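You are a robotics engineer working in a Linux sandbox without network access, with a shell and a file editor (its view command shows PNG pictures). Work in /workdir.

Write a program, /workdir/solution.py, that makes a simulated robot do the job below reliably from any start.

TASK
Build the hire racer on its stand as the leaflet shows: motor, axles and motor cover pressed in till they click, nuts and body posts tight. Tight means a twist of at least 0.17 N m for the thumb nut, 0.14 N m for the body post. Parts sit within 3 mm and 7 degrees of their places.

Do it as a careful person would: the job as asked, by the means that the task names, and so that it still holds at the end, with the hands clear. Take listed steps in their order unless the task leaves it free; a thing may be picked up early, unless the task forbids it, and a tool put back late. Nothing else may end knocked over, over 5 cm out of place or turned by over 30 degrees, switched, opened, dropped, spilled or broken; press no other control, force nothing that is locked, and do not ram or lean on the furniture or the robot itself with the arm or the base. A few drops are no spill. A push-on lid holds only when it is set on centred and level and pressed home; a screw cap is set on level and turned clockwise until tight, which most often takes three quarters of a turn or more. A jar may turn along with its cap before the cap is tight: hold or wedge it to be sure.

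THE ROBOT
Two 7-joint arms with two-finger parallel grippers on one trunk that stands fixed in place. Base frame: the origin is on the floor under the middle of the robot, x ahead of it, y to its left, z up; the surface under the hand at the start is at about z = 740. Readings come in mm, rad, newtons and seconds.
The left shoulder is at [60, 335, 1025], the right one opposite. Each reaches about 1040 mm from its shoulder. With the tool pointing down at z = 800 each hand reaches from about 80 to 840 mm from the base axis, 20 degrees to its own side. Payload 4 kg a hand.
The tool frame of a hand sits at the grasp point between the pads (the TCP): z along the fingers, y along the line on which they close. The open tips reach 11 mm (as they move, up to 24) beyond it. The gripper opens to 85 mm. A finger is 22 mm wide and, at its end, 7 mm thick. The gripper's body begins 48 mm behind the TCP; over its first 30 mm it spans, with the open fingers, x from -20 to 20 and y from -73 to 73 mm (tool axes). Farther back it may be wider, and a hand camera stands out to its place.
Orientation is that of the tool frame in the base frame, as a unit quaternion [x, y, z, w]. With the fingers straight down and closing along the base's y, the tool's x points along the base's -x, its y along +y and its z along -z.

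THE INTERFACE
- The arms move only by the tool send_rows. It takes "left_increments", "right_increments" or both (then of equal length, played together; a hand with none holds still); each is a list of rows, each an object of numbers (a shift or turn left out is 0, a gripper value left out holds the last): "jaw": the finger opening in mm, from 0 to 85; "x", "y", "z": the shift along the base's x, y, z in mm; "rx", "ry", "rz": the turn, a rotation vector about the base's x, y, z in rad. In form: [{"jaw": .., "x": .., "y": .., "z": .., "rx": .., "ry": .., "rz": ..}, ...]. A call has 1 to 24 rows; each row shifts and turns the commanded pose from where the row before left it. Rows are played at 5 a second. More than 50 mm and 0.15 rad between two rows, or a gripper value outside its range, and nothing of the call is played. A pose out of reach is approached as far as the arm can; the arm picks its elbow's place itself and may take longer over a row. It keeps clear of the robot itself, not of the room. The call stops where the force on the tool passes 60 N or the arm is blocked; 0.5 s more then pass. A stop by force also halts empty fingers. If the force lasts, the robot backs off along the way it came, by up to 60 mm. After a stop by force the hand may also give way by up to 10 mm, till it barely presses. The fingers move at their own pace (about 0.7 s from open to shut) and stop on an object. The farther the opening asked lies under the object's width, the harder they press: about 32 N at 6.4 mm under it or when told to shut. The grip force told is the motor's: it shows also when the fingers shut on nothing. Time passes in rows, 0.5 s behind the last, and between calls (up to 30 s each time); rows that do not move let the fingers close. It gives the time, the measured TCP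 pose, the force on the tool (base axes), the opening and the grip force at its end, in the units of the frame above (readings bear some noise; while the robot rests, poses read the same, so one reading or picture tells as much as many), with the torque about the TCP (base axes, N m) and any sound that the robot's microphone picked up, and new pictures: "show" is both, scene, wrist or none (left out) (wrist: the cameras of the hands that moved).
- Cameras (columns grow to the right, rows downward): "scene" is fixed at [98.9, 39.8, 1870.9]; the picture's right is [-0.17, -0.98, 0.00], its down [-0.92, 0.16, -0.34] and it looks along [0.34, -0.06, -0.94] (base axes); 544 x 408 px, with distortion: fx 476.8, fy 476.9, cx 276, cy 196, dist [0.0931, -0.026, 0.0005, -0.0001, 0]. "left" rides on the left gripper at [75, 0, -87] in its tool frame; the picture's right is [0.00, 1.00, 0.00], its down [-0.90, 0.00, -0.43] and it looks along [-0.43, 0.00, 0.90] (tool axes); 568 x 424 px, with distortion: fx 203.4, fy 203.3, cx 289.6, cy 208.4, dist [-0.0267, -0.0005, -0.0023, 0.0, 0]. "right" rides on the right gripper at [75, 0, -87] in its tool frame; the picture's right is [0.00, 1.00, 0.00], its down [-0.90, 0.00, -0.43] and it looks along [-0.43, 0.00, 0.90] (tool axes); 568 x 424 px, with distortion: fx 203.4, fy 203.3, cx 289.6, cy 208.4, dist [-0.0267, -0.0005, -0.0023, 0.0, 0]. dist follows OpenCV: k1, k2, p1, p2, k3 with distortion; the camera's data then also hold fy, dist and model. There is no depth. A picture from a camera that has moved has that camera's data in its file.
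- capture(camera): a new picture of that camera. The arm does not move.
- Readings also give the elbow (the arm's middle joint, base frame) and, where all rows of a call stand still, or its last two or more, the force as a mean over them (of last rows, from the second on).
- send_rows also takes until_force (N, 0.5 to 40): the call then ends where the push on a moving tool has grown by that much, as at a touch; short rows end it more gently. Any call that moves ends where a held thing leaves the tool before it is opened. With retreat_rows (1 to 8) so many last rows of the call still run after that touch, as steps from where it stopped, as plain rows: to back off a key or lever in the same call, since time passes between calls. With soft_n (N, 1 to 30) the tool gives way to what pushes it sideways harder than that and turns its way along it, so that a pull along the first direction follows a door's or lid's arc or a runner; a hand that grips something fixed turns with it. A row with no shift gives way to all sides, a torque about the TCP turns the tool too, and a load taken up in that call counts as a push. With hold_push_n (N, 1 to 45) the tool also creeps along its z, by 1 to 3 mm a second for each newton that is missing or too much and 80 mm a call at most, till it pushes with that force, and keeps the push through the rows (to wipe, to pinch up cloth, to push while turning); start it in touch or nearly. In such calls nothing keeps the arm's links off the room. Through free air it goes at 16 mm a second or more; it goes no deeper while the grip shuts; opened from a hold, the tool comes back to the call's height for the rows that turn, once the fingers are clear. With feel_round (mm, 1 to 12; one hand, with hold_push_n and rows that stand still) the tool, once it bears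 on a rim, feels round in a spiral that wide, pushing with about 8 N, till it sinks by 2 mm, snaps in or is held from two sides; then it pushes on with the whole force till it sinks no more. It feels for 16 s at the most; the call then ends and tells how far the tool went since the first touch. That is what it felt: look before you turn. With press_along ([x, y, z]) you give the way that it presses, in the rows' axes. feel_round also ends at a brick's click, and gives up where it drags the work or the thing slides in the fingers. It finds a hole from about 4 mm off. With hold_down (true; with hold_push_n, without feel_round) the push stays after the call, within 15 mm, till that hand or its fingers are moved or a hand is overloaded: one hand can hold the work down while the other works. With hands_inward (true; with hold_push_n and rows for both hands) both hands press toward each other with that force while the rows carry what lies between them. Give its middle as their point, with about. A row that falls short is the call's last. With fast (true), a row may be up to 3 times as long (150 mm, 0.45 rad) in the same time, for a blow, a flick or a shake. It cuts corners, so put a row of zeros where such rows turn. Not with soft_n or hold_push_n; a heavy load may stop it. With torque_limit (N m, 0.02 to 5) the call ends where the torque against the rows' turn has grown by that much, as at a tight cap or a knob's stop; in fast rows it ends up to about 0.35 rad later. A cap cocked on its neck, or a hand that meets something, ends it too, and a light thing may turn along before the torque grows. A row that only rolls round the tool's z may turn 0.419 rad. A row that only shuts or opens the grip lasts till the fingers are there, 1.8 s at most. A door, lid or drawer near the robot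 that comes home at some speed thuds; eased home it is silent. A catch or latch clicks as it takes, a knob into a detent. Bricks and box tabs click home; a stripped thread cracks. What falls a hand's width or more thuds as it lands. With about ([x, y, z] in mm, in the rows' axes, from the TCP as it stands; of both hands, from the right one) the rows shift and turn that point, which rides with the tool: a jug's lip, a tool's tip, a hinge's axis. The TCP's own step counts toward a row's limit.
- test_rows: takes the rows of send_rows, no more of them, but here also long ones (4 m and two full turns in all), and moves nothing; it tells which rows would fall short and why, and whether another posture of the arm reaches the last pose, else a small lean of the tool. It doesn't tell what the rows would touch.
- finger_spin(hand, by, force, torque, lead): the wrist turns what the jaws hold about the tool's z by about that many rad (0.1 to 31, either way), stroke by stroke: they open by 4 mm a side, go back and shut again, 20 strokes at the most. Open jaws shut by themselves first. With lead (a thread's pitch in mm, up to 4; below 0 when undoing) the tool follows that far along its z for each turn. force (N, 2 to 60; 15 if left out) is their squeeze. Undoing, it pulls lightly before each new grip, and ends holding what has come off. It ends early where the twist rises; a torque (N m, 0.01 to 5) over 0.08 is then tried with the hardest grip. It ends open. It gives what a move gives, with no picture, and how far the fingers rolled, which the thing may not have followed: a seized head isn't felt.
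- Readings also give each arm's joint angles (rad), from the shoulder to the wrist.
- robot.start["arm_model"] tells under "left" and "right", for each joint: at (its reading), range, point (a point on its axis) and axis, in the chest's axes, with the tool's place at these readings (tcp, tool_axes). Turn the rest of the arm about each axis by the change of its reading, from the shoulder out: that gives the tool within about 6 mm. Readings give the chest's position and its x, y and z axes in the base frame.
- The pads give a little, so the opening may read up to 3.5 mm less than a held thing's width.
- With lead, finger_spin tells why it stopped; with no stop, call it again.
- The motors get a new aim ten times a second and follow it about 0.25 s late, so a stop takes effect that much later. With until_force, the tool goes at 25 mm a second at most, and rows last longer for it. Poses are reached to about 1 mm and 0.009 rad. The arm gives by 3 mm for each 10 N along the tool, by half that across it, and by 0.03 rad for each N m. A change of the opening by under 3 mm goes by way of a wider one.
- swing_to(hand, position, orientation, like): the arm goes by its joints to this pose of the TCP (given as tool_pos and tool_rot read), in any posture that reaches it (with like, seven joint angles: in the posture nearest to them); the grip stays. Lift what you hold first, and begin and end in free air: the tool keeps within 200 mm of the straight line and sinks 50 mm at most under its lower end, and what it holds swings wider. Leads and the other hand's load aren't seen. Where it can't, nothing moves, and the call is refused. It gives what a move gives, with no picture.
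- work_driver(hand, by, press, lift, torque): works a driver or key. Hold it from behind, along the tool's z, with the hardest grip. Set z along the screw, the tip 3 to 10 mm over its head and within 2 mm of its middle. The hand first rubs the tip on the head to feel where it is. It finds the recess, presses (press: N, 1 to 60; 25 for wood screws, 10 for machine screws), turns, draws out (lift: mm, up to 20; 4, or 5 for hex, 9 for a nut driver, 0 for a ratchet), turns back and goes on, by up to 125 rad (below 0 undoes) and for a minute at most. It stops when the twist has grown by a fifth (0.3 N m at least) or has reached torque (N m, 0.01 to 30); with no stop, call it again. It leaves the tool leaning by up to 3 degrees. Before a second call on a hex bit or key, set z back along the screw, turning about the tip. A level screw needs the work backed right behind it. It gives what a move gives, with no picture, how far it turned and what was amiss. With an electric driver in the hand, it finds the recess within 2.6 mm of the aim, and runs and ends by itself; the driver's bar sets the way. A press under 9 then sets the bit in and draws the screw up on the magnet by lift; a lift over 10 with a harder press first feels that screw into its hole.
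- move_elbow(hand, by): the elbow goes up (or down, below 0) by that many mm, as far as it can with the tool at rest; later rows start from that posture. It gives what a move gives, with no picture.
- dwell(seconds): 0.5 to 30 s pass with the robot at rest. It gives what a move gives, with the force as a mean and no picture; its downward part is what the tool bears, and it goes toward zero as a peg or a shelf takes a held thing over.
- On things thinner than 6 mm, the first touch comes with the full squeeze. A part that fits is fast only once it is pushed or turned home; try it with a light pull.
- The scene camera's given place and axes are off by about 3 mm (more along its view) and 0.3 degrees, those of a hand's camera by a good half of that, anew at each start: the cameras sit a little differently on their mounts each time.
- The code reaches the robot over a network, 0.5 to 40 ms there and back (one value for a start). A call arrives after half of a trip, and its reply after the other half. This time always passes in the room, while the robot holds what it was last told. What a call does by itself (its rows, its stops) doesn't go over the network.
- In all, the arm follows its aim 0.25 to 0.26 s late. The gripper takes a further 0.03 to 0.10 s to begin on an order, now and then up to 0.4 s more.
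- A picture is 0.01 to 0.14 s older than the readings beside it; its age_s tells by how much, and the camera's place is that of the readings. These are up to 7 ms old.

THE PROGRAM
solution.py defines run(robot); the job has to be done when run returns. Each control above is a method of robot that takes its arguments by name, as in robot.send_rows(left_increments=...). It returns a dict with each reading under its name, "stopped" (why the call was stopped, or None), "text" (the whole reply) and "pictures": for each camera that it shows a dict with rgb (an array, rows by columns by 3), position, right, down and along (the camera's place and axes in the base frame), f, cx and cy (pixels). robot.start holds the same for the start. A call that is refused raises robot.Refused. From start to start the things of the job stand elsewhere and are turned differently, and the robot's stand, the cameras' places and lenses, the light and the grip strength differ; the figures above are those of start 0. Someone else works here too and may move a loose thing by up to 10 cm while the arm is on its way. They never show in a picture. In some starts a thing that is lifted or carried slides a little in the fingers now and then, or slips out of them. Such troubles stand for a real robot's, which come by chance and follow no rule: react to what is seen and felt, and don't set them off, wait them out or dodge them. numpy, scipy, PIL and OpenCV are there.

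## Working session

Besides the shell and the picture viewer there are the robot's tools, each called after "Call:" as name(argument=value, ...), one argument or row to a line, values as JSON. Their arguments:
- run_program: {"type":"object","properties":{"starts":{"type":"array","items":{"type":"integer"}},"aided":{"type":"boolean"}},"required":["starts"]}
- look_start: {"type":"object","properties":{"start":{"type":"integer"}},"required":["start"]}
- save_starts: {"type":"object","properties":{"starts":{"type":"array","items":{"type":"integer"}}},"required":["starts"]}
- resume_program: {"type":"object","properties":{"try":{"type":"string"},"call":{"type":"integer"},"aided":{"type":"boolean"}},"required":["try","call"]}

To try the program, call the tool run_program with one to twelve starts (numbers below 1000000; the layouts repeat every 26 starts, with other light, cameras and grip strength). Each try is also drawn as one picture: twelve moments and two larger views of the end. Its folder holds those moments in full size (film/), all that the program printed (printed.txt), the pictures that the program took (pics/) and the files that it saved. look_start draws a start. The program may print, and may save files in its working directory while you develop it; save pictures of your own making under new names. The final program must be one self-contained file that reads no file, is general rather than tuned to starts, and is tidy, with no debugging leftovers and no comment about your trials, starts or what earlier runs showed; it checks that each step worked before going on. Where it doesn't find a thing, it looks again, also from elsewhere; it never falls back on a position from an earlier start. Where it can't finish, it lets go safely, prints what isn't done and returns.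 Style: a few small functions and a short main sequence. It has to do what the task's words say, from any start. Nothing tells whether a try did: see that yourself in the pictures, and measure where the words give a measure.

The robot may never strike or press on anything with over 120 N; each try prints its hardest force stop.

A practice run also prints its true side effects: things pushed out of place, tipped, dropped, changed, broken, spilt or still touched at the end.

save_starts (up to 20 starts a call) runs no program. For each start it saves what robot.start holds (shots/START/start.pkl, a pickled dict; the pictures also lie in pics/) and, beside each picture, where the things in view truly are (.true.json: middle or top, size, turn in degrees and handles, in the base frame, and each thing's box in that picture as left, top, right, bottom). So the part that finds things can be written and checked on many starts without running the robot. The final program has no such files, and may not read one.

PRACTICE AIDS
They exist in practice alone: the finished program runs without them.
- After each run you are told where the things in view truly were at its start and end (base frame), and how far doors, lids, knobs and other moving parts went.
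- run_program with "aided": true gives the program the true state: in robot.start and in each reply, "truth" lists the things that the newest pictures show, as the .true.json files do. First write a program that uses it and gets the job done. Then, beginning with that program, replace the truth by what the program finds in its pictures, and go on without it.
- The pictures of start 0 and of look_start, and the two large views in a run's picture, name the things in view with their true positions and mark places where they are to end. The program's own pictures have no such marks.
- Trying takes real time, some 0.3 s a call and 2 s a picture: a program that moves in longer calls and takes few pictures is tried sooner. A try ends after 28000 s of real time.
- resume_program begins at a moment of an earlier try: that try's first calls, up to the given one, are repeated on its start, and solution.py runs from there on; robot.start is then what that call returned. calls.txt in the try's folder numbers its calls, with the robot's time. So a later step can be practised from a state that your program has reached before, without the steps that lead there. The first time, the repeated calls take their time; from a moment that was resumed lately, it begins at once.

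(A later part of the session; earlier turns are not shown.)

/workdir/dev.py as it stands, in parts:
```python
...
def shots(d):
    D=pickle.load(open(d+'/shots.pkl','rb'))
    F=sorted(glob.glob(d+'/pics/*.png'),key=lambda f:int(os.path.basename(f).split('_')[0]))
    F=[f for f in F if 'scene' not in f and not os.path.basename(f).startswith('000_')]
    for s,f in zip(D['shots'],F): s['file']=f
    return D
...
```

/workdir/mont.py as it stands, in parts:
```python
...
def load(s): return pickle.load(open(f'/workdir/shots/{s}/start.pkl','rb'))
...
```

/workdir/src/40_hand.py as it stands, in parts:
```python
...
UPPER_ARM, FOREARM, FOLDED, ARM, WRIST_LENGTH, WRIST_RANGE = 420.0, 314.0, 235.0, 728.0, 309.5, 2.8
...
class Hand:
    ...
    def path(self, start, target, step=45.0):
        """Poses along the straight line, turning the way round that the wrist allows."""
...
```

```bash
cd /workdir; cat > t19.py <<'E'
from dev import *
R=[]
for d in sorted(glob.glob('runs/0[12][0-9]_start*')):
    if int(d[5:8])<16 or not os.path.exists(d+'/shots.pkl'): continue
    try: D=pickle.load(open(d+'/shots.pkl','rb'))
    except Exception as e: continue
    if not isinstance(D,dict): continue
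    for s in D['shots']:
        if 'tool' not in s: continue
        sg=1 if s['side']=='left' else -1
        at=s['tool']; sp=at[:3,3]-WRIST_LENGTH*at[:3,2]-np.array([60,335*sg,1025])
        R.append((sp[0],sp[1]*sg,sp[2],np.linalg.norm(sp),np.degrees(np.arccos(min(1,-at[2,2]))),d[5:],s['call']))
R.sort(key=lambda r:r[0])
seen=set()
for r in R[:150]:
    k=(r[5],r[6]//25)
    if k in seen: continue
    seen.add(k); print(np.round(r[:5]),r[5:])
print()
R.sort(key=lambda r:r[3]); seen=set()
for r in R[:60]:
    k=(r[5],r[6]//25)
    if k in seen: continue
    seen.add(k); print(np.round(r[:5]),r[5:])
E
OMP_NUM_THREADS=1 python3 t19.py; grep -l "leant" runs/0*/log.txt; grep -h "leant" runs/02[0-4]*/log.txt runs/01[6-9]*/log.txt | cut -c1-330 | head
```

```text
[  83. -414.  -77.  429.   60.] ('025_start203', 216)
[  91. -412.  -17.  422.   47.] ('025_start203', 315)
[ 109. -370.   48.  389.   45.] ('025_start203', 252)
[ 145. -370.   32.  399.   45.] ('025_start203', 536)
[ 149. -404.   77.  438.   24.] ('024_start155', 1211)
[ 166. -512.   34.  539.   32.] ('021_start121', 142)
[ 169. -502.  123.  544.    0.] ('021_start121', 150)
[ 169. -442.  -13.  474.   38.] ('025_start202', 102)
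[ 170. -503.  122.  545.    0.] ('018_start69', 127)
[ 175. -417.   91.  461.   21.] ('024_start155', 1199)
[ 181. -414.  122.  468.    0.] ('023_start146', 250)
[ 181. -563.  121.  604.    0.] ('016_start2', 95)
[181. 185. 104. 279.  22.] ('023_start126', 294)
[ 182. -188.  135.  294.    0.] ('023_start146', 541)
[ 185. -650.  123.  687.    0.] ('021_start117', 84)
[ 187. -650.  123.  688.    1.] ('018_start65', 85)
[ 188. -300.  121.  374.    0.] ('020_start74', 156)
[ 189. -368.  121.  431.    0.] ('023_start126', 204)
[ 190. -152.  119.  271.    0.] ('023_start146', 695)
[ 193. -232.  141.  333.    0.] ('023_start126', 614)
[ 198. -377.   94.  436.   24.] ('021_start121', 123)
[ 199. -314.  126.  393.    0.] ('023_start146', 91)
[ 200. -316.  128.  395.    0.] ('021_start120', 93)
[ 202. -165.  119.  287.    0.] ('023_start126', 349)
[202. 163. 135. 293.   0.] ('023_start146', 142)
[ 202. -420.  121.  481.    1.] ('023_start146', 203)
[203. 171.  37. 267.  22.] ('023_start126', 302)
[ 203. -163.  119.  286.    0.] ('020_start74', 98)
[203. 164. 133. 293.   0.] ('021_start120', 153)
[ 205. -422.  123.  485.    0.] ('021_start120', 211)
[ 206. -531.   69.  574.   34.] ('025_start200', 88)
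[ 207. -205.  123.  316.    0.] ('016_start2', 462)
[209. 108. 117. 263.   0.] ('021_start121', 372)
[ 209. -502.  125.  558.    0.] ('023_start146', 306)
[ 211. -410.  109.  473.   24.] ('024_start155', 1226)
[215. -64. 124. 256.   0.] ('016_start2', 496)
[ 216. -165.  120.  297.    0.] ('022_start123', 90)
[ 217. -508.   62.  556.   22.] ('018_start69', 119)
[ 217. -371.  134.  450.    0.] ('020_start74', 177)
[ 218. -194.  120.  316.    0.] ('016_start2', 59)
[219. 127. 118. 279.   0.] ('024_start155', 1266)
[219. -61. 136. 265.   0.] ('018_start69', 175)
[ 221. -598.  122.  649.    0.] ('025_start201', 223)
[225.  -3. 122. 256.  12.] ('023_start146', 674)
[ 226. -202.  123.  328.    0.] ('023_start146', 700)
[ 227. -307.  139.  406.    0.] ('016_start2', 818)
[228. -89. 119. 272.   0.] ('022_start123', 112)
[ 232. -186.  139.  328.    0.] ('021_start117', 516)
[ 234. -188.  138.  330.    0.] ('018_start65', 697)
[ 235. -524.   58.  577.    0.] ('016_start2', 107)
[ 237. -111.  123.  289.    0.] ('023_start126', 353)
[ 238. -574.  115.  632.   22.] ('023_start146', 229)
[ 238. -109.  124.  290.    0.] ('020_start74', 101)
[239. -25. 122. 270.   0.] ('019_start74', 59)
[239. -85.  76. 265.  18.] ('018_start69', 342)
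[ 241. -404.  117.  485.    0.] ('021_start117', 402)
[ 242. -392.  -75.  467.   60.] ('021_start118', 733)
[ 243. -648.  122.  703.    0.] ('023_start126', 106)
[244.  71. 121. 282.   0.] ('023_start146', 115)
[244.  70. 124. 283.   0.] ('021_start120', 118)
[245. -88.  84. 273.  16.] ('018_start69', 434)
[246. 128. 135. 308.   0.] ('019_start74', 81)
[249. 131. 135. 312.   0.] ('023_start126', 133)
[249. -85.  82. 276.  16.] ('018_start69', 207)
[ 251. -170.  122.  326.    0.] ('024_start134', 1285)
[ 252. -302.  133.  415.    0.] ('021_start121', 582)
[ 252. -403.  135.  494.    0.] ('020_start91', 179)
[252. -85.  83. 279.  15.] ('018_start69', 248)
[253. -83.  83. 279.  16.] ('018_start69', 286)
[254. -12.  58. 261.  29.] ('018_start76', 319)
[ 254. -190.   70.  325.    0.] ('018_start65', 704)
[ 255. -152.  121.  321.    0.] ('022_start124', 58)
[ 256. -255.  122.  382.    0.] ('024_start155', 437)
[256. -35.  -6. 259.  45.] ('024_start137', 1590)
[258. 146. 124. 322.   0.] ('021_start121', 376)
[ 261. -280.  138.  407.    0.] ('024_start155', 1411)
[262.  96. 122. 305.   0.] ('016_start2', 249)
[262. 147.  70. 309.   0.] ('023_start146', 150)
[266.  35.  56. 274.   0.] ('016_start2', 263)
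[ 268. -329.   85.  433.   12.] ('020_start91', 145)
[ 268. -318.  135.  437.    0.] ('023_start145', 584)
[268. 141. 195. 360.   0.] ('025_start202', 166)

[ 208. -132.   69.  256.    0.] ('023_start146', 549)
[225.  -3. 122. 256.  12.] ('023_start146', 674)
[215. -64. 124. 256.   0.] ('016_start2', 496)
[256. -35.  -6. 259.  45.] ('024_start137', 1590)
[254. -12.  58. 261.  29.] ('018_start76', 319)
[209. 108. 117. 263.   0.] ('021_start121', 372)
[219. -61. 136. 265.   0.] ('018_start69', 175)
[239. -85.  76. 265.  18.] ('018_start69', 342)
[203. 171.  37. 267.  22.] ('023_start126', 302)
[239. -25. 122. 270.   0.] ('019_start74', 59)
[ 190. -152.  119.  271.    0.] ('023_start146', 695)
[228. -89. 119. 272.   0.] ('022_start123', 112)
[245. -88.  84. 273.  16.] ('018_start69', 434)
[266.  35.  56. 274.   0.] ('016_start2', 263)
[249. -85.  82. 276.  16.] ('018_start69', 207)
[253. -83.  83. 279.  16.] ('018_start69', 286)
[252. -85.  83. 279.  15.] ('018_start69', 248)
[181. 185. 104. 279.  22.] ('023_start126', 294)
[219. 127. 118. 279.   0.] ('024_start155', 1266)
[244.  71. 121. 282.   0.] ('023_start146', 115)
[274. -36.  57. 282.   0.] ('016_start2', 510)
[244.  70. 124. 283.   0.] ('021_start120', 118)
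[271. -66.  54. 284.   0.] ('016_start2', 973)
[ 203. -163.  119.  286.    0.] ('020_start74', 98)
[ 202. -165.  119.  287.    0.] ('023_start126', 349)
[ 255. -125.   54.  289.    0.] ('023_start126', 359)
[ 238. -109.  124.  290.    0.] ('020_start74', 101)
[202. 163. 135. 293.   0.] ('023_start146', 142)
[203. 164. 133. 293.   0.] ('021_start120', 153)
[ 216. -165.  120.  297.    0.] ('022_start123', 90)
[271.  26. 120. 297.   0.] ('021_start121', 227)
[266. 127.  54. 300.   0.] ('021_start121', 382)
[292. -35.  62. 300.   0.] ('024_start155', 633)
[271. -63. 123. 304.   0.] ('023_start145', 614)
[262.  96. 122. 305.   0.] ('016_start2', 249)
[ 239. -186.   54.  307.    0.] ('023_start146', 708)
[246. 128. 135. 308.   0.] ('019_start74', 81)
[ 219. -170.  135.  309.    0.] ('023_start126', 611)
[262. 147.  70. 309.   0.] ('023_start146', 150)
[279.  28. 133. 310.   0.] ('016_start2', 130)
[269.  90. 127. 311.   0.] ('018_start65', 740)
[291.  86.  69. 311.   0.] ('023_start126', 141)
runs/025_start202/log.txt
runs/025_start203/log.txt
```

```bash
cd /workdir; grep -n "TROUBLE\|GAVE\|DONE\|^STEP\|SPOILT\|seek\|confirm\|plan_aside" runs/025_start200/log.txt | cut -c1-220 | head -70; grep -n "TROUBLE\|GAVE\|DONE\|^STEP\|SPOILT\|seek\|confirm\|plan_aside" runs/025_start201/log.txt | cut -c1-220 | head -70
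```

```text
87:STEP 0 plan 0 battery t=92 call 58 cpu 34
96:  confirm (0.2s): True battery [500.9 213.2 740.0 0.0 0.0 107.1] err=[-0.1 -0.8 0.1] yaw 0.1 truetilt 0
97:TROUBLE t=120 call 64: can't spoil
98:GAVE UP battery can't spoil
101:STEP 1 plan 0 aerial t=123 call 66 cpu 35
112:  confirm (0.1s): True aerial [625.9 -317.9 748.0 1.0 -0.5 -79.2] err=[2.0 -0.3 0.0] yaw 0.0 truetilt 2
133:SPOILT aerial
218:  seek (33.5s): aerial [411.8 -452.6 776.9 -66.7 95.9 46.0] err=[4.1 12.5 -5.4] yaw 0.0 truetilt 69
219:STEP 2 press_in aerial t=269 call 159 cpu 70
228:  confirm (0.1s): True aerial [413.8 -447.5 786.4 -64.4 105.8 47.5] err=[5.1 15.5 -1.0] yaw 0.0 truetilt 69
237:TROUBLE t=293 call 172: the fingers met something on their way down
249:  confirm (0.1s): False aerial [417.1 -450.4 743.5 -57.4 76.5 56.6] err=[7.8 19.4 -18.9] yaw 0.0 truetilt 69
281:  seek (15.9s): aerial [441.1 -370.2 742.4 65.5 42.1 -90.1] err=[-1.0 -1.5 0.5] yaw 0.0 truetilt 69
282:  confirm (16.0s): False aerial [441.1 -370.2 742.4 65.5 42.1 -90.1] err=[-1.0 -1.5 0.5] yaw 0.0 truetilt 69
295:  confirm (0.2s): True aerial [440.8 -371.3 740.5 60.3 48.0 -100.8] err=[-0.8 -1.6 1.0] yaw 0.0 truetilt 69
327:DONE aerial
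328:STEP 2 plan 0 servo t=393 call 242 cpu 94
343:  confirm (0.4s): True servo [636.2 65.7 740.0 0.0 0.0 3.0] err=[0.2 -0.3 0.0] yaw -0.0 truetilt 0
380:SPOILT servo
404:  seek (18.3s): servo [400.9 329.0 760.0 -0.1 127.2 -127.2] err=[-0.1 1.0 0.0] yaw -179.9 truetilt 90
405:STEP 3 press_in servo t=463 call 292 cpu 114
406:  plan_aside (0.9s): left tool [400.9 302.3 776.7 90.1 30.0] wrist 1.5 w 20 open 36 end [400.0 175.0 740.0 0.0 0.0 -45.1]
443:  seek (16.3s): servo [400.9 328.9 760.0 -0.3 -127.1 127.1] err=[-0.2 0.9 0.0] yaw 179.7 truetilt 90
444:  confirm (16.5s): False servo [400.9 328.9 760.0 -0.3 -127.1 127.1] err=[-0.2 0.9 0.0] yaw 179.7 truetilt 90
445:  plan_aside (0.8s): left tool [400.8 302.2 776.7 89.7 30.0] wrist 1.5 w 20 open 36 end [400.0 175.0 740.0 0.0 0.0 -45.1]
481:  seek (17.5s): servo [400.9 328.9 760.0 -0.2 -127.2 127.2] err=[-0.1 0.9 0.0] yaw 179.9 truetilt 90
482:  confirm (17.7s): False servo [400.9 328.9 760.0 -0.2 -127.2 127.2] err=[-0.1 0.9 0.0] yaw 179.9 truetilt 90
483:  plan_aside (0.8s): left tool [400.8 302.3 776.7 89.9 30.0] wrist 1.5 w 20 open 36 end [400.0 175.0 740.0 0.0 0.0 -45.1]
519:  seek (18.2s): servo [400.8 329.0 760.0 -0.1 -127.2 127.2] err=[-0.2 1.0 0.0] yaw 179.9 truetilt 90
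520:  confirm (18.4s): False servo [400.8 329.0 760.0 -0.1 -127.2 127.2] err=[-0.2 1.0 0.0] yaw 179.9 truetilt 90
521:  plan_aside (0.9s): left tool [400.8 302.3 776.7 89.9 30.0] wrist 1.5 w 20 open 36 end [400.0 175.0 740.0 0.0 0.0 -45.1]
557:  seek (18.3s): servo [401.1 328.9 760.0 -0.6 -127.0 127.0] err=[-0.0 0.9 0.0] yaw 179.5 truetilt 90
558:  confirm (18.5s): False servo [401.1 328.9 760.0 -0.6 -127.0 127.0] err=[-0.0 0.9 0.0] yaw 179.5 truetilt 90
559:  plan_aside (0.9s): left tool [400.9 302.3 776.7 89.5 30.0] wrist 1.5 w 20 open 36 end [400.0 175.0 740.0 0.0 0.0 -45.1]
595:  seek (17.7s): servo [400.9 328.9 760.0 -0.2 -127.2 127.2] err=[-0.2 0.9 0.0] yaw 179.8 truetilt 90
596:  confirm (17.8s): False servo [400.9 328.9 760.0 -0.2 -127.2 127.2] err=[-0.2 0.9 0.0] yaw 179.8 truetilt 90
597:  plan_aside (0.8s): left tool [400.8 302.2 776.7 89.8 30.0] wrist 1.5 w 20 open 36 end [400.0 175.0 740.0 0.0 0.0 -45.1]
611:GAVE UP servo 
614:STEP 3 plan 0 bumper t=800 call 459 cpu 208
626:  confirm (0.2s): True bumper [584.1 397.0 740.0 0.0 0.0 65.8] err=[-0.7 -0.5 0.0] yaw -0.2 truetilt 0
627:TROUBLE t=811 call 466: can't spoil
628:GAVE UP bumper can't spoil
85:STEP 0 plan 3 battery t=91 call 55 cpu 32
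86:STEP 1 press_in battery t=91 call 55 cpu 32
95:  confirm (0.2s): True battery [363.5 470.7 740.0 0.0 0.0 8.7] err=[0.5 0.7 0.1] yaw -0.3 truetilt 0
100:TROUBLE t=123 call 64: the fingers met something on their way down
135:  seek (19.1s): battery [420.9 479.5 740.0 -0.0 0.0 9.4] err=[-0.1 -0.5 0.1] yaw -0.6 truetilt 0
136:  confirm (19.2s): False battery [420.9 479.5 740.0 -0.0 0.0 9.4] err=[-0.1 -0.5 0.1] yaw -0.6 truetilt 0
145:  confirm (0.1s): True battery [421.0 480.0 740.0 -0.0 -0.0 9.2] err=[-0.0 0.0 0.1] yaw -0.8 truetilt 0
157:TROUBLE t=194 call 109: the battery slipped from the fingers
184:  seek (30.5s): battery [452.5 106.2 780.6 -0.1 -0.8 -62.0] err=[0.4 0.3 -0.3] yaw -0.0 truetilt 0
185:  plan_aside (1.7s): left tool [452.2 106.5 812.2 -152.0 0.7] wrist -1.0 w 47 open 63 end [325.0 275.0 740.0 -0.0 -0.0 -90.2]
202:  confirm (0.4s): False battery [454.4 100.6 740.0 0.0 0.0 28.9] err=[2.4 -5.4 -40.9] yaw -89.1 truetilt 0
226:  seek (31.7s): battery [452.3 106.3 780.6 0.2 -0.6 -62.1] err=[0.2 0.3 -0.3] yaw -0.1 truetilt 0
227:TROUBLE t=317 call 163: there is no way to take the battery
231:  plan_aside (1.9s): left tool [452.1 106.4 812.2 -152.1 0.4] wrist -1.0 w 47 open 63 end [325.0 275.0 740.0 -0.0 -0.0 -90.2]
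248:  confirm (0.4s): False battery [453.6 100.2 740.0 -0.0 -0.0 28.6] err=[1.6 -5.8 -40.8] yaw -89.4 truetilt 0
272:  seek (33.6s): battery [452.3 106.4 780.6 0.2 -0.3 -62.1] err=[0.2 0.4 -0.3] yaw -0.1 truetilt 0
273:TROUBLE t=408 call 194: there is no way to take the battery
277:  plan_aside (2.0s): left tool [452.2 106.4 812.2 -152.1 0.2] wrist -1.0 w 47 open 63 end [325.0 275.0 740.0 -0.0 -0.0 -90.2]
294:  confirm (0.5s): False battery [455.7 100.7 740.0 0.0 -0.0 27.7] err=[3.7 -5.3 -40.8] yaw 89.7 truetilt 0
311:GAVE UP battery 
314:STEP 1 plan 3 motor t=493 call 220 cpu 224
315:STEP 2 press_in motor t=493 call 220 cpu 224
326:  confirm (0.2s): True motor [342.6 -250.8 757.9 0.0 0.0 80.2] err=[0.7 -0.3 -0.1] yaw -0.8 truetilt 11
339:TROUBLE t=511 call 235: the motor slipped from the fingers
371:  seek (28.4s): motor [387.2 -184.3 757.9 0.0 0.0 82.1] err=[0.4 0.4 -0.1] yaw 0.1 truetilt 7
399:  seek (28.6s): motor [387.2 -184.3 757.9 -0.0 -0.0 82.0] err=[0.3 0.4 -0.1] yaw 0.0 truetilt 7
400:TROUBLE t=627 call 292: there is no way to take the motor
431:  seek (27.9s): motor [387.1 -184.3 757.9 -0.0 -0.0 82.1] err=[0.3 0.5 -0.1] yaw 0.1 truetilt 7
432:TROUBLE t=702 call 321: there is no way to take the motor
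463:  seek (27.1s): motor [387.2 -184.2 757.9 0.0 0.0 82.1] err=[0.3 0.5 -0.1] yaw 0.1 truetilt 7
464:TROUBLE t=775 call 350: there is no way to take the motor
495:  seek (28.6s): motor [387.2 -184.4 757.9 -0.0 -0.0 82.0] err=[0.3 0.3 -0.1] yaw -0.0 truetilt 7
496:TROUBLE t=848 call 379: there is no way to take the motor
508:GAVE UP motor 
511:STEP 2 plan 3 rear axle t=901 call 391 cpu 440
512:STEP 3 press_in rear axle t=901 call 391 cpu 440
524:  confirm (0.4s): True rear axle [410.0 -332.7 767.7 0.0 0.0 91.8] err=[-0.0 0.3 -0.3] yaw -0.2 truetilt 7
537:TROUBLE t=924 call 407: the rear axle slipped from the fingers
564:  seek (60.2s): rear axle [456.4 -142.0 767.7 0.0 0.0 78.4] err=[0.4 0.0 -0.3] yaw 0.4 truetilt 25
565:  plan_aside (5.2s): right tool [456.4 -142.0 789.0 168.4 0.0] wrist -0.7 w 12 open 16.4 end [400.0 -300.0 767.7 0.0 0.0 89.8]
592:  confirm (2.3s): True rear axle [456.4 -142.0 767.7 0.0 0.0 78.3] err=[0.4 0.0 -0.3] yaw 0.3 truetilt 25
593:  plan_aside (5.2s): right tool [456.4 -142.0 789.0 168.3 0.0] wrist -0.7 w 12 open 16.4 end [400.0 -300.0 767.7 0.0 0.0 89.8]
608:TROUBLE t=1030 call 451: the rear axle slipped from the fingers
635:  seek (57.9s): rear axle [462.9 -136.1 767.7 -0.0 -0.0 77.4] err=[-0.1 -0.1 -0.3] yaw 0.4 truetilt 44
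659:  seek (55.9s): rear axle [462.9 -136.1 767.7 0.0 0.0 77.4] err=[-0.1 -0.1 -0.3] yaw 0.4 truetilt 44
660:TROUBLE t=1153 call 499: there is no way to take the rear axle
687:  seek (58.3s): rear axle [462.7 -136.1 767.7 -0.0 -0.0 77.5] err=[-0.3 -0.1 -0.3] yaw 0.5 truetilt 44
688:TROUBLE t=1242 call 524: there is no way to take the rear axle
703:GAVE UP rear axle 
```

```bash
cd /workdir; sed -n 405,421p runs/025_start200/log.txt | cut -c1-170; echo; sed -n 186,202p runs/025_start201/log.txt | cut -c1-170; echo; sed -n 592,609p runs/025_start201/log.txt | cut -c1-230; cat src/20_vision.py | sed -n 1,176p
```

```text
STEP 3 press_in servo t=463 call 292 cpu 114
  plan_aside (0.9s): left tool [400.9 302.3 776.7 90.1 30.0] wrist 1.5 w 20 open 36 end [400.0 175.0 740.0 0.0 0.0 -45.1]
    . 293 t=482 l 24r [-8.3 -2.2 43.8 -3.15] [36.0]  -> [385.6 320.4 853.3 127.5 24.6] F=[0.8 -1.4 -0.3] M=[-0.01 0.02 -0.01] w=36.1 g=0.1 q7=0.74 
    . 294 t=483 l 5r [-1.7 -0.5 9.1 -0.66]   -> [382.6 320.1 862.1 90.0 29.8] F=[-0.3 0.3 0.1] M=[0.04 0.0 0.01] w=36.1 g=0.0 q7=0.90 
    . 295 t=484 l 2r [0 0 0.0 0]   -> [382.6 320.2 862.4 89.7 29.7] F=[-0.5 -0.7 0.3] M=[0.0 0.02 0.03] w=36.1 g=0.0 q7=0.90 
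    look 69 call 296
    . 297 t=485 l 2r [38.4 -44.1 -19.7 0.0]   -> [420.4 276.9 844.2 89.9 29.9] F=[0.0 -0.1 0.8] M=[0.01 -0.01 -0.02] w=36.1 g=0.0 q7=0.90 
    . 298 t=486 l 2r [0 0 0.0 0]   -> [420.3 277.2 844.7 89.9 29.7] F=[0.0 0.2 0.2] M=[0.02 -0.04 0.0] w=36.1 g=0.0 q7=0.90 
    look 70 call 299
  fit (0.0s): servo share 0.34 moved [0.0 0.0 1.6 -0.0 1.4 -0.0]
  fit (0.0s): servo share 0.05 moved [-4.7 0.0 -0.9 -0.0 0.2 -0.0]
  fit (0.0s): servo share 0.29 moved [-0.2 0.0 -0.1 -0.0 0.0 -0.0]
  fit (0.0s): servo share 0.02 moved [4.7 0.0 -2.3 0.0 -0.9 0.0]
    . 300 t=488 l 1r [-0.1 0.3 0.5 -0.0] [85.0]  -> [421.4 276.7 845.0 90.1 29.7] F=[0.1 0.8 0.0] M=[0.03 0.0 0.03] w=85.2 g=0.2 q7=0.89 
    . 301 t=493 l 24r [-17.7 32.0 57.9 3.12]   -> [404.2 307.8 901.1 -91.1 3.4] F=[0.2 0.0 0.3] M=[0.02 -0.03 -0.01] w=85.2 g=0.0 q7=-0.94 
    . 302 t=494 l 3r [-2.2 4.0 7.2 0.39]   -> [401.7 311.3 908.3 -68.9 0.1] F=[0.8 0.4 -0.3] M=[0.0 0.01 0.01] w=85.2 g=0.1 q7=-1.33 
    . 303 t=495 l 2r [0 0 0.0 0]   -> [401.8 311.4 908.6 -69.0 0.2] F=[-0.2 -0.7 -0.5] M=[0.02 -0.01 -0.03] w=85.2 g=0.0 q7=-1.32 

    . 135 t=259 l 10r [-40.5 -60.5 34.0 -1.29] [63.0]  -> [408.5 60.4 877.2 -152.5 0.3] F=[0.5 -0.8 0.2] M=[0.02 0.02 0.0] w=63.2 g=0.1 q7=-0.44 
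    . 136 t=260 l 2r [0 0 0.0 0]   -> [408.7 60.7 876.9 -152.3 0.3] F=[-0.5 -0.2 -0.3] M=[0.0 0.01 0.06] w=63.2 g=0.0 q7=-0.45 
    look 37 call 137
    . 138 t=261 l 2r [25.1 59.8 4.7 0.01]   -> [433.3 120.5 881.6 -152.3 0.9] F=[0.6 -0.8 -0.6] M=[-0.01 0.02 0.01] w=63.2 g=0.1 q7=-0.30 
    . 139 t=262 l 2r [0 0 0.0 0]   -> [433.4 120.3 881.8 -152.2 0.8] F=[0.9 0.0 0.6] M=[-0.01 0.0 0.01] w=63.2 g=0.0 q7=-0.30 
    look 38 call 140
  fit (0.0s): battery share 0.00 moved [0.0 0.0 0.0 0.0 0.0 0.0]
  fit (0.0s): battery share 0.74 moved [-1.2 -1.2 -2.6 -0.8 3.0 -0.4]
  fit (0.0s): battery share 0.00 moved [0.0 0.0 0.0 0.0 0.0 0.0]
  fit (0.0s): battery share 0.00 moved [0.0 0.0 0.0 0.0 0.0 0.0]
  fit (0.0s): battery share 0.76 moved [-1.5 -1.1 4.8 -0.2 3.3 -0.4]
  fit (0.0s): battery share 1.00 moved [-0.9 -5.8 0.0 0.0 0.0 1.0]
  fit (0.1s): battery share 0.19 moved [-0.2 -0.7 -2.2 -2.0 2.1 -1.0]
  fit (0.0s): battery share 1.00 moved [0.8 -0.8 -0.2 -1.0 -0.0 -0.5]
  fit (0.0s): battery share 0.41 moved [0.4 -2.6 1.1 -6.3 7.2 2.0]
  fit (0.0s): battery share 0.27 moved [0.7 -3.0 -2.5 0.3 -2.7 -1.0]
  confirm (0.4s): False battery [454.4 100.6 740.0 0.0 0.0 28.9] err=[2.4 -5.4 -40.9] yaw -89.1 truetilt 0

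  confirm (2.3s): True rear axle [456.4 -142.0 767.7 0.0 0.0 78.3] err=[0.4 0.0 -0.3] yaw 0.3 truetilt 25
  plan_aside (5.2s): right tool [456.4 -142.0 789.0 168.3 0.0] wrist -0.7 w 12 open 16.4 end [400.0 -300.0 767.7 0.0 0.0 89.8]
  GRASP right tool [456.4 -142.0 789.0 168.3 0.0] wrist -0.7 w 12 open 16.4 end [400.0 -300.0 767.7 0.0 0.0 89.8]
    . 439 t=1020 r 1r [-0.2 -0.3 5.1 0.0]   -> [450.9 -120.0 864.2 168.1 0.1] F=[0.3 0.4 -0.2] M=[-0.01 0.02 0.01] w=16.1 g=0.0 q7=-0.95 
    . 440 t=1020 r 1r [5.5 -22.1 0.1 0.0] [16.4]  -> [456.0 -142.8 864.9 168.1 0.2] F=[-0.9 1.2 0.1] M=[-0.03 0.04 -0.02] w=16.1 g=0.0 q7=-0.89 
    . 441 t=1021 r 2r [0.1 0.3 -45.6 0.0]   -> [456.9 -142.2 818.6 168.6 0.3] F=[-0.9 0.1 0.7] M=[-0.01 0.02 0.0] w=16.1 g=0.1 q7=-0.92 
    . 442 t=1023 r 6r [-0.2 0.1 -29.9 -0.0]  {'until_force': 5} -> [456.0 -142.5 792.1 168.6 0.1] F=[-0.4 -0.4 -0.2] M=[0.0 0.02 0.0] w=16.1 g=0.0 q7=-0.93 stopped in row 6 (right hand): the force on the tool changed by as much as
    . 443 t=1024 r 1r [0.4 0.5 -3.1 -0.01]   -> [456.1 -142.2 792.1 168.2 0.3] F=[-3.7 -2.1 7.1] M=[0.1 0.08 0.04] w=15.8 g=0.0 q7=-0.94 
    . 444 t=1025 r 1r [0.3 0.2 -3.1 0.0]   -> [456.1 -142.1 792.1 168.4 0.3] F=[-5.2 -3.0 13.2] M=[0.24 0.12 0.04] w=15.8 g=0.1 q7=-0.94 
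    . 445 t=1025 r 1r [0.3 0.1 -3.1 -0.0]   -> [456.5 -141.1 792.1 168.2 0.5] F=[-6.1 -2.3 20.4] M=[0.27 0.15 0.14] w=15.8 g=0.0 q7=-0.94 
    . 446 t=1026 r 1r [0 0 0 0] [0.0]  -> [456.8 -139.7 792.1 168.1 0.5] F=[-4.8 -1.7 19.4] M=[0.3 0.11 0.11] w=12.7 g=30.0 q7=-0.94 
    . 447 t=1027 r 2r [0 0 0.0 0]   -> [456.8 -139.7 792.1 168.1 0.5] F=[-4.9 -1.5 20.2] M=[0.31 0.12 0.13] w=12.7 g=29.6 q7=-0.94 
    look 113 call 448
    . 449 t=1028 r 2r [0.3 1.4 3.0 -0.0]   -> [456.8 -139.6 792.2 168.1 0.4] F=[-4.6 -2.4 13.2] M=[0.22 0.07 0.11] w=12.7 g=30.1 q7=-0.95 
    . 450 t=1029 r 1r [4.0 0.0 0.0 -0.0]  {'until_force': 6} -> [461.3 -139.2 792.5 167.8 0.2] F=[-4.0 0.6 12.9] M=[0.06 0.11 0.01] w=12.0 g=30.0 q7=-0.95 
    . 451 t=1030 r 7r [0.2 0.2 30.1 -0.0]  {'until_force': 10} -> [461.3 -140.6 800.4 167.7 0.3] F=[0.1 -0.8 0.6] M=[-0.01 -0.01 0.01] w=0.1 g=24.1 q7=-0.94 stopped in row 5 (right hand): the held thing left the tool; the commande
TROUBLE t=1030 call 451: the rear axle slipped from the fingers
  RECOVER rear axle


# ---------------------------------------------------------------- pictures

MOUNT = pose((75, 0, -87), np.array([(0, 1, 0), (-0.9026, 0, -0.4305), (-0.4305, 0, 0.9026)]).T)


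def tone(colour):
    """Brightness and two colour differences, on a log scale."""
    return np.float32(np.log(np.asarray(colour) + 0.1) @ np.array([(1 / 3,) * 3, (0.707, 0, -0.707), (-0.408, 0.816, -0.408)]).T)


def likeness(tones, colour):
    """From 0 to 1, with more allowance for shade than for glare."""
    wanted = tone(colour)
    off = tones - wanted
    spread = 0.04 + 0.3 * np.hypot(wanted[..., 1], wanted[..., 2])
    return np.exp(-0.5 * (np.maximum(off[..., 0] / 0.3, off[..., 0] / -0.45) ** 2 + (off[..., 1:] ** 2).sum(-1) / spread ** 2))


class View:
    """A picture with its camera's pose; cover lists the (shape, pose) of the fingers in it."""

    def __init__(self, picture, tool, mount, cover):
        rgb = np.asarray(picture["rgb"], np.float32)
        white = np.median(rgb[rgb.sum(2) >= np.percentile(rgb.sum(2), 80)], 0)
        self.rgb, self.tones = rgb * (white.mean() / white), tone(rgb / white)
        self.tool, self.at, self.cover = tool, tool @ mount, cover
        self.lens = np.array([(picture["f"], 0, picture["cx"]), (0, picture["fy"], picture["cy"]), (0, 0, 1)])
        self.dist = np.array(picture["dist"], float)

    def render(self, scene):
        """For each pixel, the distance and the colour of these (shape, pose)."""
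        height, width = self.rgb.shape[:2]
        pixels = np.stack(np.meshgrid(np.arange(0.5, width, 2), np.arange(0.5, height, 2)), -1)
        return [cv2.resize(values.reshape(*pixels.shape[:2], -1), (width, height), interpolation=cv2.INTER_NEAREST)
                for values in cast(scene, self.at[:3, 3], self.rays(pixels))[:2]]

    def covered(self, scene):
        """Which pixels show these (shape, pose)."""
        return cv2.dilate(np.uint8(np.isfinite(self.render(scene)[0])), np.ones((3, 3))) > 0

    def project(self, points, at=None):
        local = apply(inverse(self.at if at is None else at), points)
        x, y = np.clip(local[:, :2] / np.maximum(local[:, 2:], 1e-3), -2.2, 2.2).T
        k1, k2, p1, p2 = self.dist[:4]
        r2 = x * x + y * y
        radial = 1 + k1 * r2 + k2 * r2 * r2
        bent = np.c_[x * radial + 2 * p1 * x * y + p2 * (r2 + 2 * x * x),
                     y * radial + 2 * p2 * x * y + p1 * (r2 + 2 * y * y)]
        return bent * np.diag(self.lens)[:2] + self.lens[:2, 2]

    def rays(self, pixels):
        flat = cv2.undistortPoints(np.asarray(pixels, float).reshape(-1, 1, 2), self.lens, self.dist)[:, 0]
        return unit(np.c_[flat, np.ones(len(flat))]) @ self.at[:3, :3].T

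    def holds(self, pixels, margin=2):
        height, width = self.rgb.shape[:2]
        return ((pixels > margin) & (pixels < (width - 1 - margin, height - 1 - margin))).all(-1)

    def sample(self, pixels):
        pixels = pixels.astype(np.float32)
        return cv2.remap(self.rgb, pixels[..., 0], pixels[..., 1], cv2.INTER_CUBIC, borderMode=cv2.BORDER_REPLICATE)


# ---------------------------------------------------------------- fitting shapes to edges

def telling_step(a, b):
    """The direction in colour that tells b from a. Where their hues differ, shade on the greyer one is left out."""
    grey = unit(np.where((a.std(1) / a.mean(1) < b.std(1) / b.mean(1))[:, None], a, b))
    shade = ((b - a) * grey).sum(1, keepdims=True) * grey
    hue = np.linalg.norm(b - a - shade, axis=1, keepdims=True)
    return unit(b - a - shade * np.clip((hue - 0.08) / 0.1, 0, 0.85))


def visible_edges(view, shape, at, others):
    """The shape's edge points that show: indices, pixels, normals, and the colour step across each."""
    eye = view.at[:3, 3]
    facing = ((apply(inverse(at), eye) - shape.points)[:, None] * shape.faces).sum(2) > 0
    sharp = (shape.faces[:, 0] * shape.faces[:, 1]).sum(1) < 0.7
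    index = np.flatnonzero(((facing[:, 0] != facing[:, 1]) | (facing.all(1) & sharp)) & np.isfinite(shape.marks[:, 0]))
    index = index[view.holds(view.project(apply(at, shape.points[index])), 4)]
    if not len(index):
        return index, np.zeros((0, 2)), np.zeros((0, 2)), np.zeros((0, 3))
    points = apply(at, shape.points[index])
    pixels = view.project(points)
    along = view.project(points + 0.2 * shape.tangents[index] @ at[:3, :3].T) - pixels
    normals = unit(along[:, ::-1] * (1, -1) + 1e-9)
    rays = view.rays(np.concatenate([pixels + side * normals for side in (-1.8, -0.3, 0.3, 1.8)]))
    distance, colour, met = cast([(shape, at), *others, *view.cover], eye, rays)
    distance, colour, met = distance.reshape(4, -1), colour.reshape(4, -1, 3), met.reshape(4, -1)
    range_ = np.linalg.norm(points - eye, axis=1)
    size = np.linalg.norm(colour[2] - colour[1], axis=1)
    plain = np.maximum(np.linalg.norm(colour[0] - colour[1], axis=1), np.linalg.norm(colour[3] - colour[2], axis=1))
    keep = ((distance[1:3].min(0) > range_ - 2.5) & (met[1:3] == 0).any(0) & (size > 0.08) & (plain < 0.5 * size)
            & (np.linalg.norm(along, axis=1) * range_ > 12) & (met <= len(others)).all(0))
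    return index[keep], view.project(apply(at, shape.marks[index[keep]])), normals[keep], telling_step(*colour[1:3, keep])


def match_edges(view, shape, at, others, reach):
    """Seek each visible edge point across its edge: indices, pixels found, normals and strengths (0 to 1)."""
    index, pixels, normals, step = visible_edges(view, shape, at, others)
    if not len(index):
        return index, pixels, normals, np.zeros(0)
    offsets = np.arange(-reach - 1.5, reach + 1.51, 0.5)
    line = pixels[:, None] + offsets[:, None] * normals[:, None]
    along = normals[:, None, ::-1] * (1, -1)
    profile = sum(view.sample(line + side * along) for side in (-1, 0, 1)) / 3
    light = np.maximum(profile, 0) ** 2.2
    contrast, slope = (((p[:, 4:] - p[:, :-4]) * step[:, None]).sum(2) for p in (profile, light))
    contrast, offsets = contrast / (profile.max((1, 2))[:, None] + 25), offsets[2:-2]
    peak = (slope[:, 1:-1] >= slope[:, :-2]) & (slope[:, 1:-1] > slope[:, 2:])
    best = (contrast[:, 1:-1] * peak * np.exp(-0.5 * (offsets[1:-1] / reach) ** 2)).argmax(1) + 1
    row = np.arange(len(index))
    before, top, after = (slope[row, best + k] for k in (-1, 0, 1))
    found = offsets[best] + 0.25 * np.clip((after - before) / np.maximum(2 * top - before - after, 1e-6), -2, 2)
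    strength = np.clip((contrast[row, best] - 0.03) / 0.12, 0, 1) * peak[row, best - 1]
    return index, pixels + found[:, None] * normals, normals, strength


def solve(residuals, so_far, scale):
    """The robust least-squares step for a nearly linear problem whose unknowns have unit priors."""
    step, prior = np.zeros(len(so_far)), np.eye(len(so_far))
    start = residuals(step)
    slopes = np.array([(residuals(axis * 1e-3) - start) / 1e-3 for axis in prior]).T
    for width in scale * np.array([3, 2, 1.4, 1, 1, 1]):
        weighted = slopes / (1 + ((start + slopes @ step) / width) ** 2)[:, None]
        step = -np.linalg.solve(weighted.T @ slopes + prior, weighted.T @ start + so_far)
    return step


def fit(views, shape, at, slack, others=(), reaches=(5, 3, 2, 1.5), pivot=np.eye(4), mount_slack=(0,) * 6):
    """Move a shape till its edges lie on the pictures'; return its pose and the share of edges borne out.

    slack is how far it may go along and round the axes of pivot, mount_slack the same for the views' camera.
    """
    slack = np.r_[slack, mount_slack]
    free = np.flatnonzero(slack)
    so_far, share = np.zeros(len(free)), 0.0

    def changes(step):
        twist = np.zeros(12)
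        twist[free] = step * slack[free]
        return pivot @ pose(twist[:3], twist[3:6]) @ inverse(pivot), pose(twist[6:9], twist[9:])

    for reach in reaches:
        matches = [match_edges(view, shape, at, others, reach) for view in views]
        strength = np.concatenate([np.zeros(0)] + [match[3] for match in matches])
        if (strength > 0.3).sum() < 8:
            return at, 0.0

        def residuals(step):
            move, adjust = changes(step)
            return np.concatenate([
                ((view.project(apply(at @ move, shape.marks[index]), view.at @ adjust) - pixels) * normals).sum(1)
                for view, (index, pixels, normals, _) in zip(views, matches)]) * strength

        step = solve(residuals, so_far, reach / 5)
        share = np.mean((strength > 0.3) & (np.abs(residuals(step)) < 0.9 * strength))
        move, adjust = changes(step)
        at, so_far = at @ move, so_far + step
        for view in views:
            view.at = view.at @ adjust
    return at, share


def as_seen(view, shape, at, others):
    """A copy of the shape with its marks where this picture shows its edges."""
    index, pixels, _, strength = match_edges(view, shape, at, others, 2.5)
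    index, pixels, eye = index[strength > 0.3], pixels[strength > 0.3], view.at[:3, 3]
    seen = copy.copy(shape)
    seen.marks = np.full_like(shape.points, np.nan)
    if len(index):
        range_ = np.linalg.norm(apply(at, shape.points[index]) - eye, axis=1, keepdims=True)
        seen.marks[index] = apply(inverse(at), eye + view.rays(pixels) * range_)
    return seen
```

```bash
cd /workdir; for d in runs/01[0-9]_* runs/02[0-3]_*; do [ -f $d/log.txt ] && grep -B4 "TROUBLE.*slipped" $d/log.txt | grep -v "^    look\|^  f" | cut -c1-175 | sed "s#^#${d:5} #"; done | head -60; cat t17.py; grep -n "moved\|dropped\|side effect" runs/023_start146/*.txt | grep -v log.txt | head
```

```text
018_start65     . 436 t=544 l 7r [-0.1 0.0 30.8 -0.0]  {'until_force': 10} -> [548.2 224.2 808.4 -179.5 0.4] F=[0.6 0.7 -0.2] M=[0.03 0.0 -0.01] w=19.4 g=0.0 q7=0.16 
018_start65   pick_up (0.1s): width 19.4 marks 105
018_start65     . 437 t=546 l 2r [-0.9 -0.6 69.8 0.0]   -> [548.9 226.3 857.2 -179.4 0.5] F=[-0.3 -0.4 1.1] M=[0.0 -0.01 -0.04] w=0.0 g=17.6 q7=0.14 stopped in row 2 (left hand): the held
018_start65 TROUBLE t=546 call 437: the servo slipped from the fingers
018_start65 --
018_start65     . 793 t=1211 r 7r [0.2 -0.0 30.6 0.0]  {'until_force': 10} -> [424.2 -486.2 799.4 45.0 0.4] F=[0.0 -1.4 0.7] M=[0.01 -0.02 0.01] w=20.0 g=21.7 q7=-1.14 
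018_start65   pick_up (0.1s): width 20.0 marks 116
018_start65     . 794 t=1212 r 2r [1.3 0.1 70.2 0.0]   -> [425.4 -483.2 867.9 45.0 0.6] F=[0.8 0.7 0.6] M=[-0.02 0.02 0.02] w=20.0 g=21.9 q7=-1.28 
018_start65     . 795 t=1215 r 24r [8.2 337.3 1.0 3.23]   -> [427.1 -323.6 868.9 132.4 0.6] F=[-0.1 0.2 0.3] M=[-0.08 -0.04 0.03] w=0.0 g=17.2 q7=-0.46 heard: thud | stopped in row 13 (ri
018_start65 TROUBLE t=1215 call 795: the body post slipped from the fingers
018_start66     . 228 t=314 r 6r [-0.7 0.1 29.4 -0.0]  {'until_force': 10} -> [518.2 -289.6 798.3 134.7 0.1] F=[-0.4 -0.6 0.8] M=[-0.04 0.02 0.01] w=19.9 g=28.7 q7=-0.55 
018_start66   pick_up (0.1s): width 19.9 marks 86
018_start66     . 229 t=315 r 2r [-0.1 0.7 69.9 0.0]   -> [517.7 -288.8 869.7 134.7 0.0] F=[-0.1 -0.8 -0.3] M=[0.03 0.0 0.01] w=19.9 g=29.4 q7=-0.61 
018_start66     . 230 t=317 r 10r [31.5 413.8 -1.7 0.79]   -> [539.4 16.1 865.9 168.3 0.3] F=[-2.7 3.4 -0.1] M=[-0.29 -0.28 -0.03] w=0.0 g=23.6 q7=-0.68 heard: thud | stopped in row 9 (ri
018_start66 TROUBLE t=317 call 230: the body post slipped from the fingers
023_start145     . 245 t=352 l 7r [0.3 -0.5 30.4 0.0]  {'until_force': 10} -> [606.8 474.6 801.8 -105.0 0.1] F=[-0.5 -0.4 0.6] M=[-0.01 -0.01 -0.01] w=36.3 g=25.0 q7=-0.52 
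023_start145   pick_up (0.1s): width 36.3 marks 95
023_start145     . 246 t=353 l 2r [0.5 -1.1 70.3 0.0]   -> [608.3 474.6 872.6 -104.9 0.2] F=[0.9 -0.8 -0.7] M=[0.03 0.02 0.01] w=0.0 g=19.9 q7=-0.57 stopped in row 2 (left hand): the held 
023_start145 TROUBLE t=353 call 246: the speed controller slipped from the fingers
023_start154     . 329 t=463 l 6r [-0.5 -0.2 29.9 -0.0]  {'until_force': 10} -> [623.5 541.1 806.5 -94.1 0.2] F=[-0.3 0.4 0.0] M=[0.01 -0.05 -0.02] w=20.3 g=35.7 q7=-0.65 
023_start154   pick_up (0.1s): width 20.3 marks 104
023_start154     . 330 t=464 l 2r [0.0 -0.9 69.9 0.0]   -> [624.4 539.7 875.3 -94.1 0.2] F=[0.6 -1.1 -0.3] M=[0.01 0.0 0.02] w=20.3 g=36.0 q7=-0.69 
023_start154     . 331 t=467 l 12r [-55.4 -417.6 0.8 -1.49]   -> [568.7 125.6 877.6 -178.7 0.3] F=[-0.4 0.3 -0.2] M=[0.01 0.01 0.01] w=0.0 g=29.2 q7=-0.05 heard: thud | stopped in row 12 (
023_start154 TROUBLE t=467 call 331: the servo slipped from the fingers
from drops import *
import collections
C=pickle.load(open('v/drops.pkl','rb'))
def tilt(at): return round(np.degrees(np.arccos(np.clip(at[2,2],-1,1))))
def who(b,bodies,but=None,most=1):
    out=['table'] if lowest(bodies)-TABLE+2<most else []
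    for sh,at in b.scene(but):
        if clearance(bodies,[(sh,at)],most)<most: out.append(next((p.name for p in KIT+(RACK,) if p.shape is sh),'stand' if sh is STAND else 'leaflet' if sh is LEAFLET else 'chassis' if sh is CHASSIS else 'stranger'))
    return ','.join(out)
for k in map(int,sys.argv[1:]):
    b,thing,V,t=setup(C[k],False); at=pickle.load(open(f'v/found{k}.pkl','rb'))
    for h in b.hands: h.at=h.home; h.roll=0
    at=righted(thing.part,at); thing.at,thing.sure=at,True; cnt=collections.Counter(); ok=[]
    for cost,tool,grip,width in pinches(thing,True):
        held=pinched(tool,at,grip,width); rel=round(np.degrees(np.arccos(-held[2,2]))/10)*10
        if not holds_well(thing.part,held,width): cnt['hold']+=1
        elif not any(np.isfinite(h.strain(tool)) for h in b.hands): cnt['reach']+=1
        elif np.isinf(access(b,thing,tool,grip,width)[1]): cnt['acc:'+who(b,moved(tool,[(gripper(round(width+4.4)),np.eye(4))]),thing)]+=1
        else: ok.append((round(width),180-tilt(tool),rel))
    print(k,thing.part.name,fmt(at),'car',fmt(b.car)[:2],'leaflet',fmt(b.leaflet)[:2],dict(cnt.most_common(7)),'\n   OK(w,lean,rel):',sorted(set(ok),key=lambda o:o[2])[:14],flush=True)
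```

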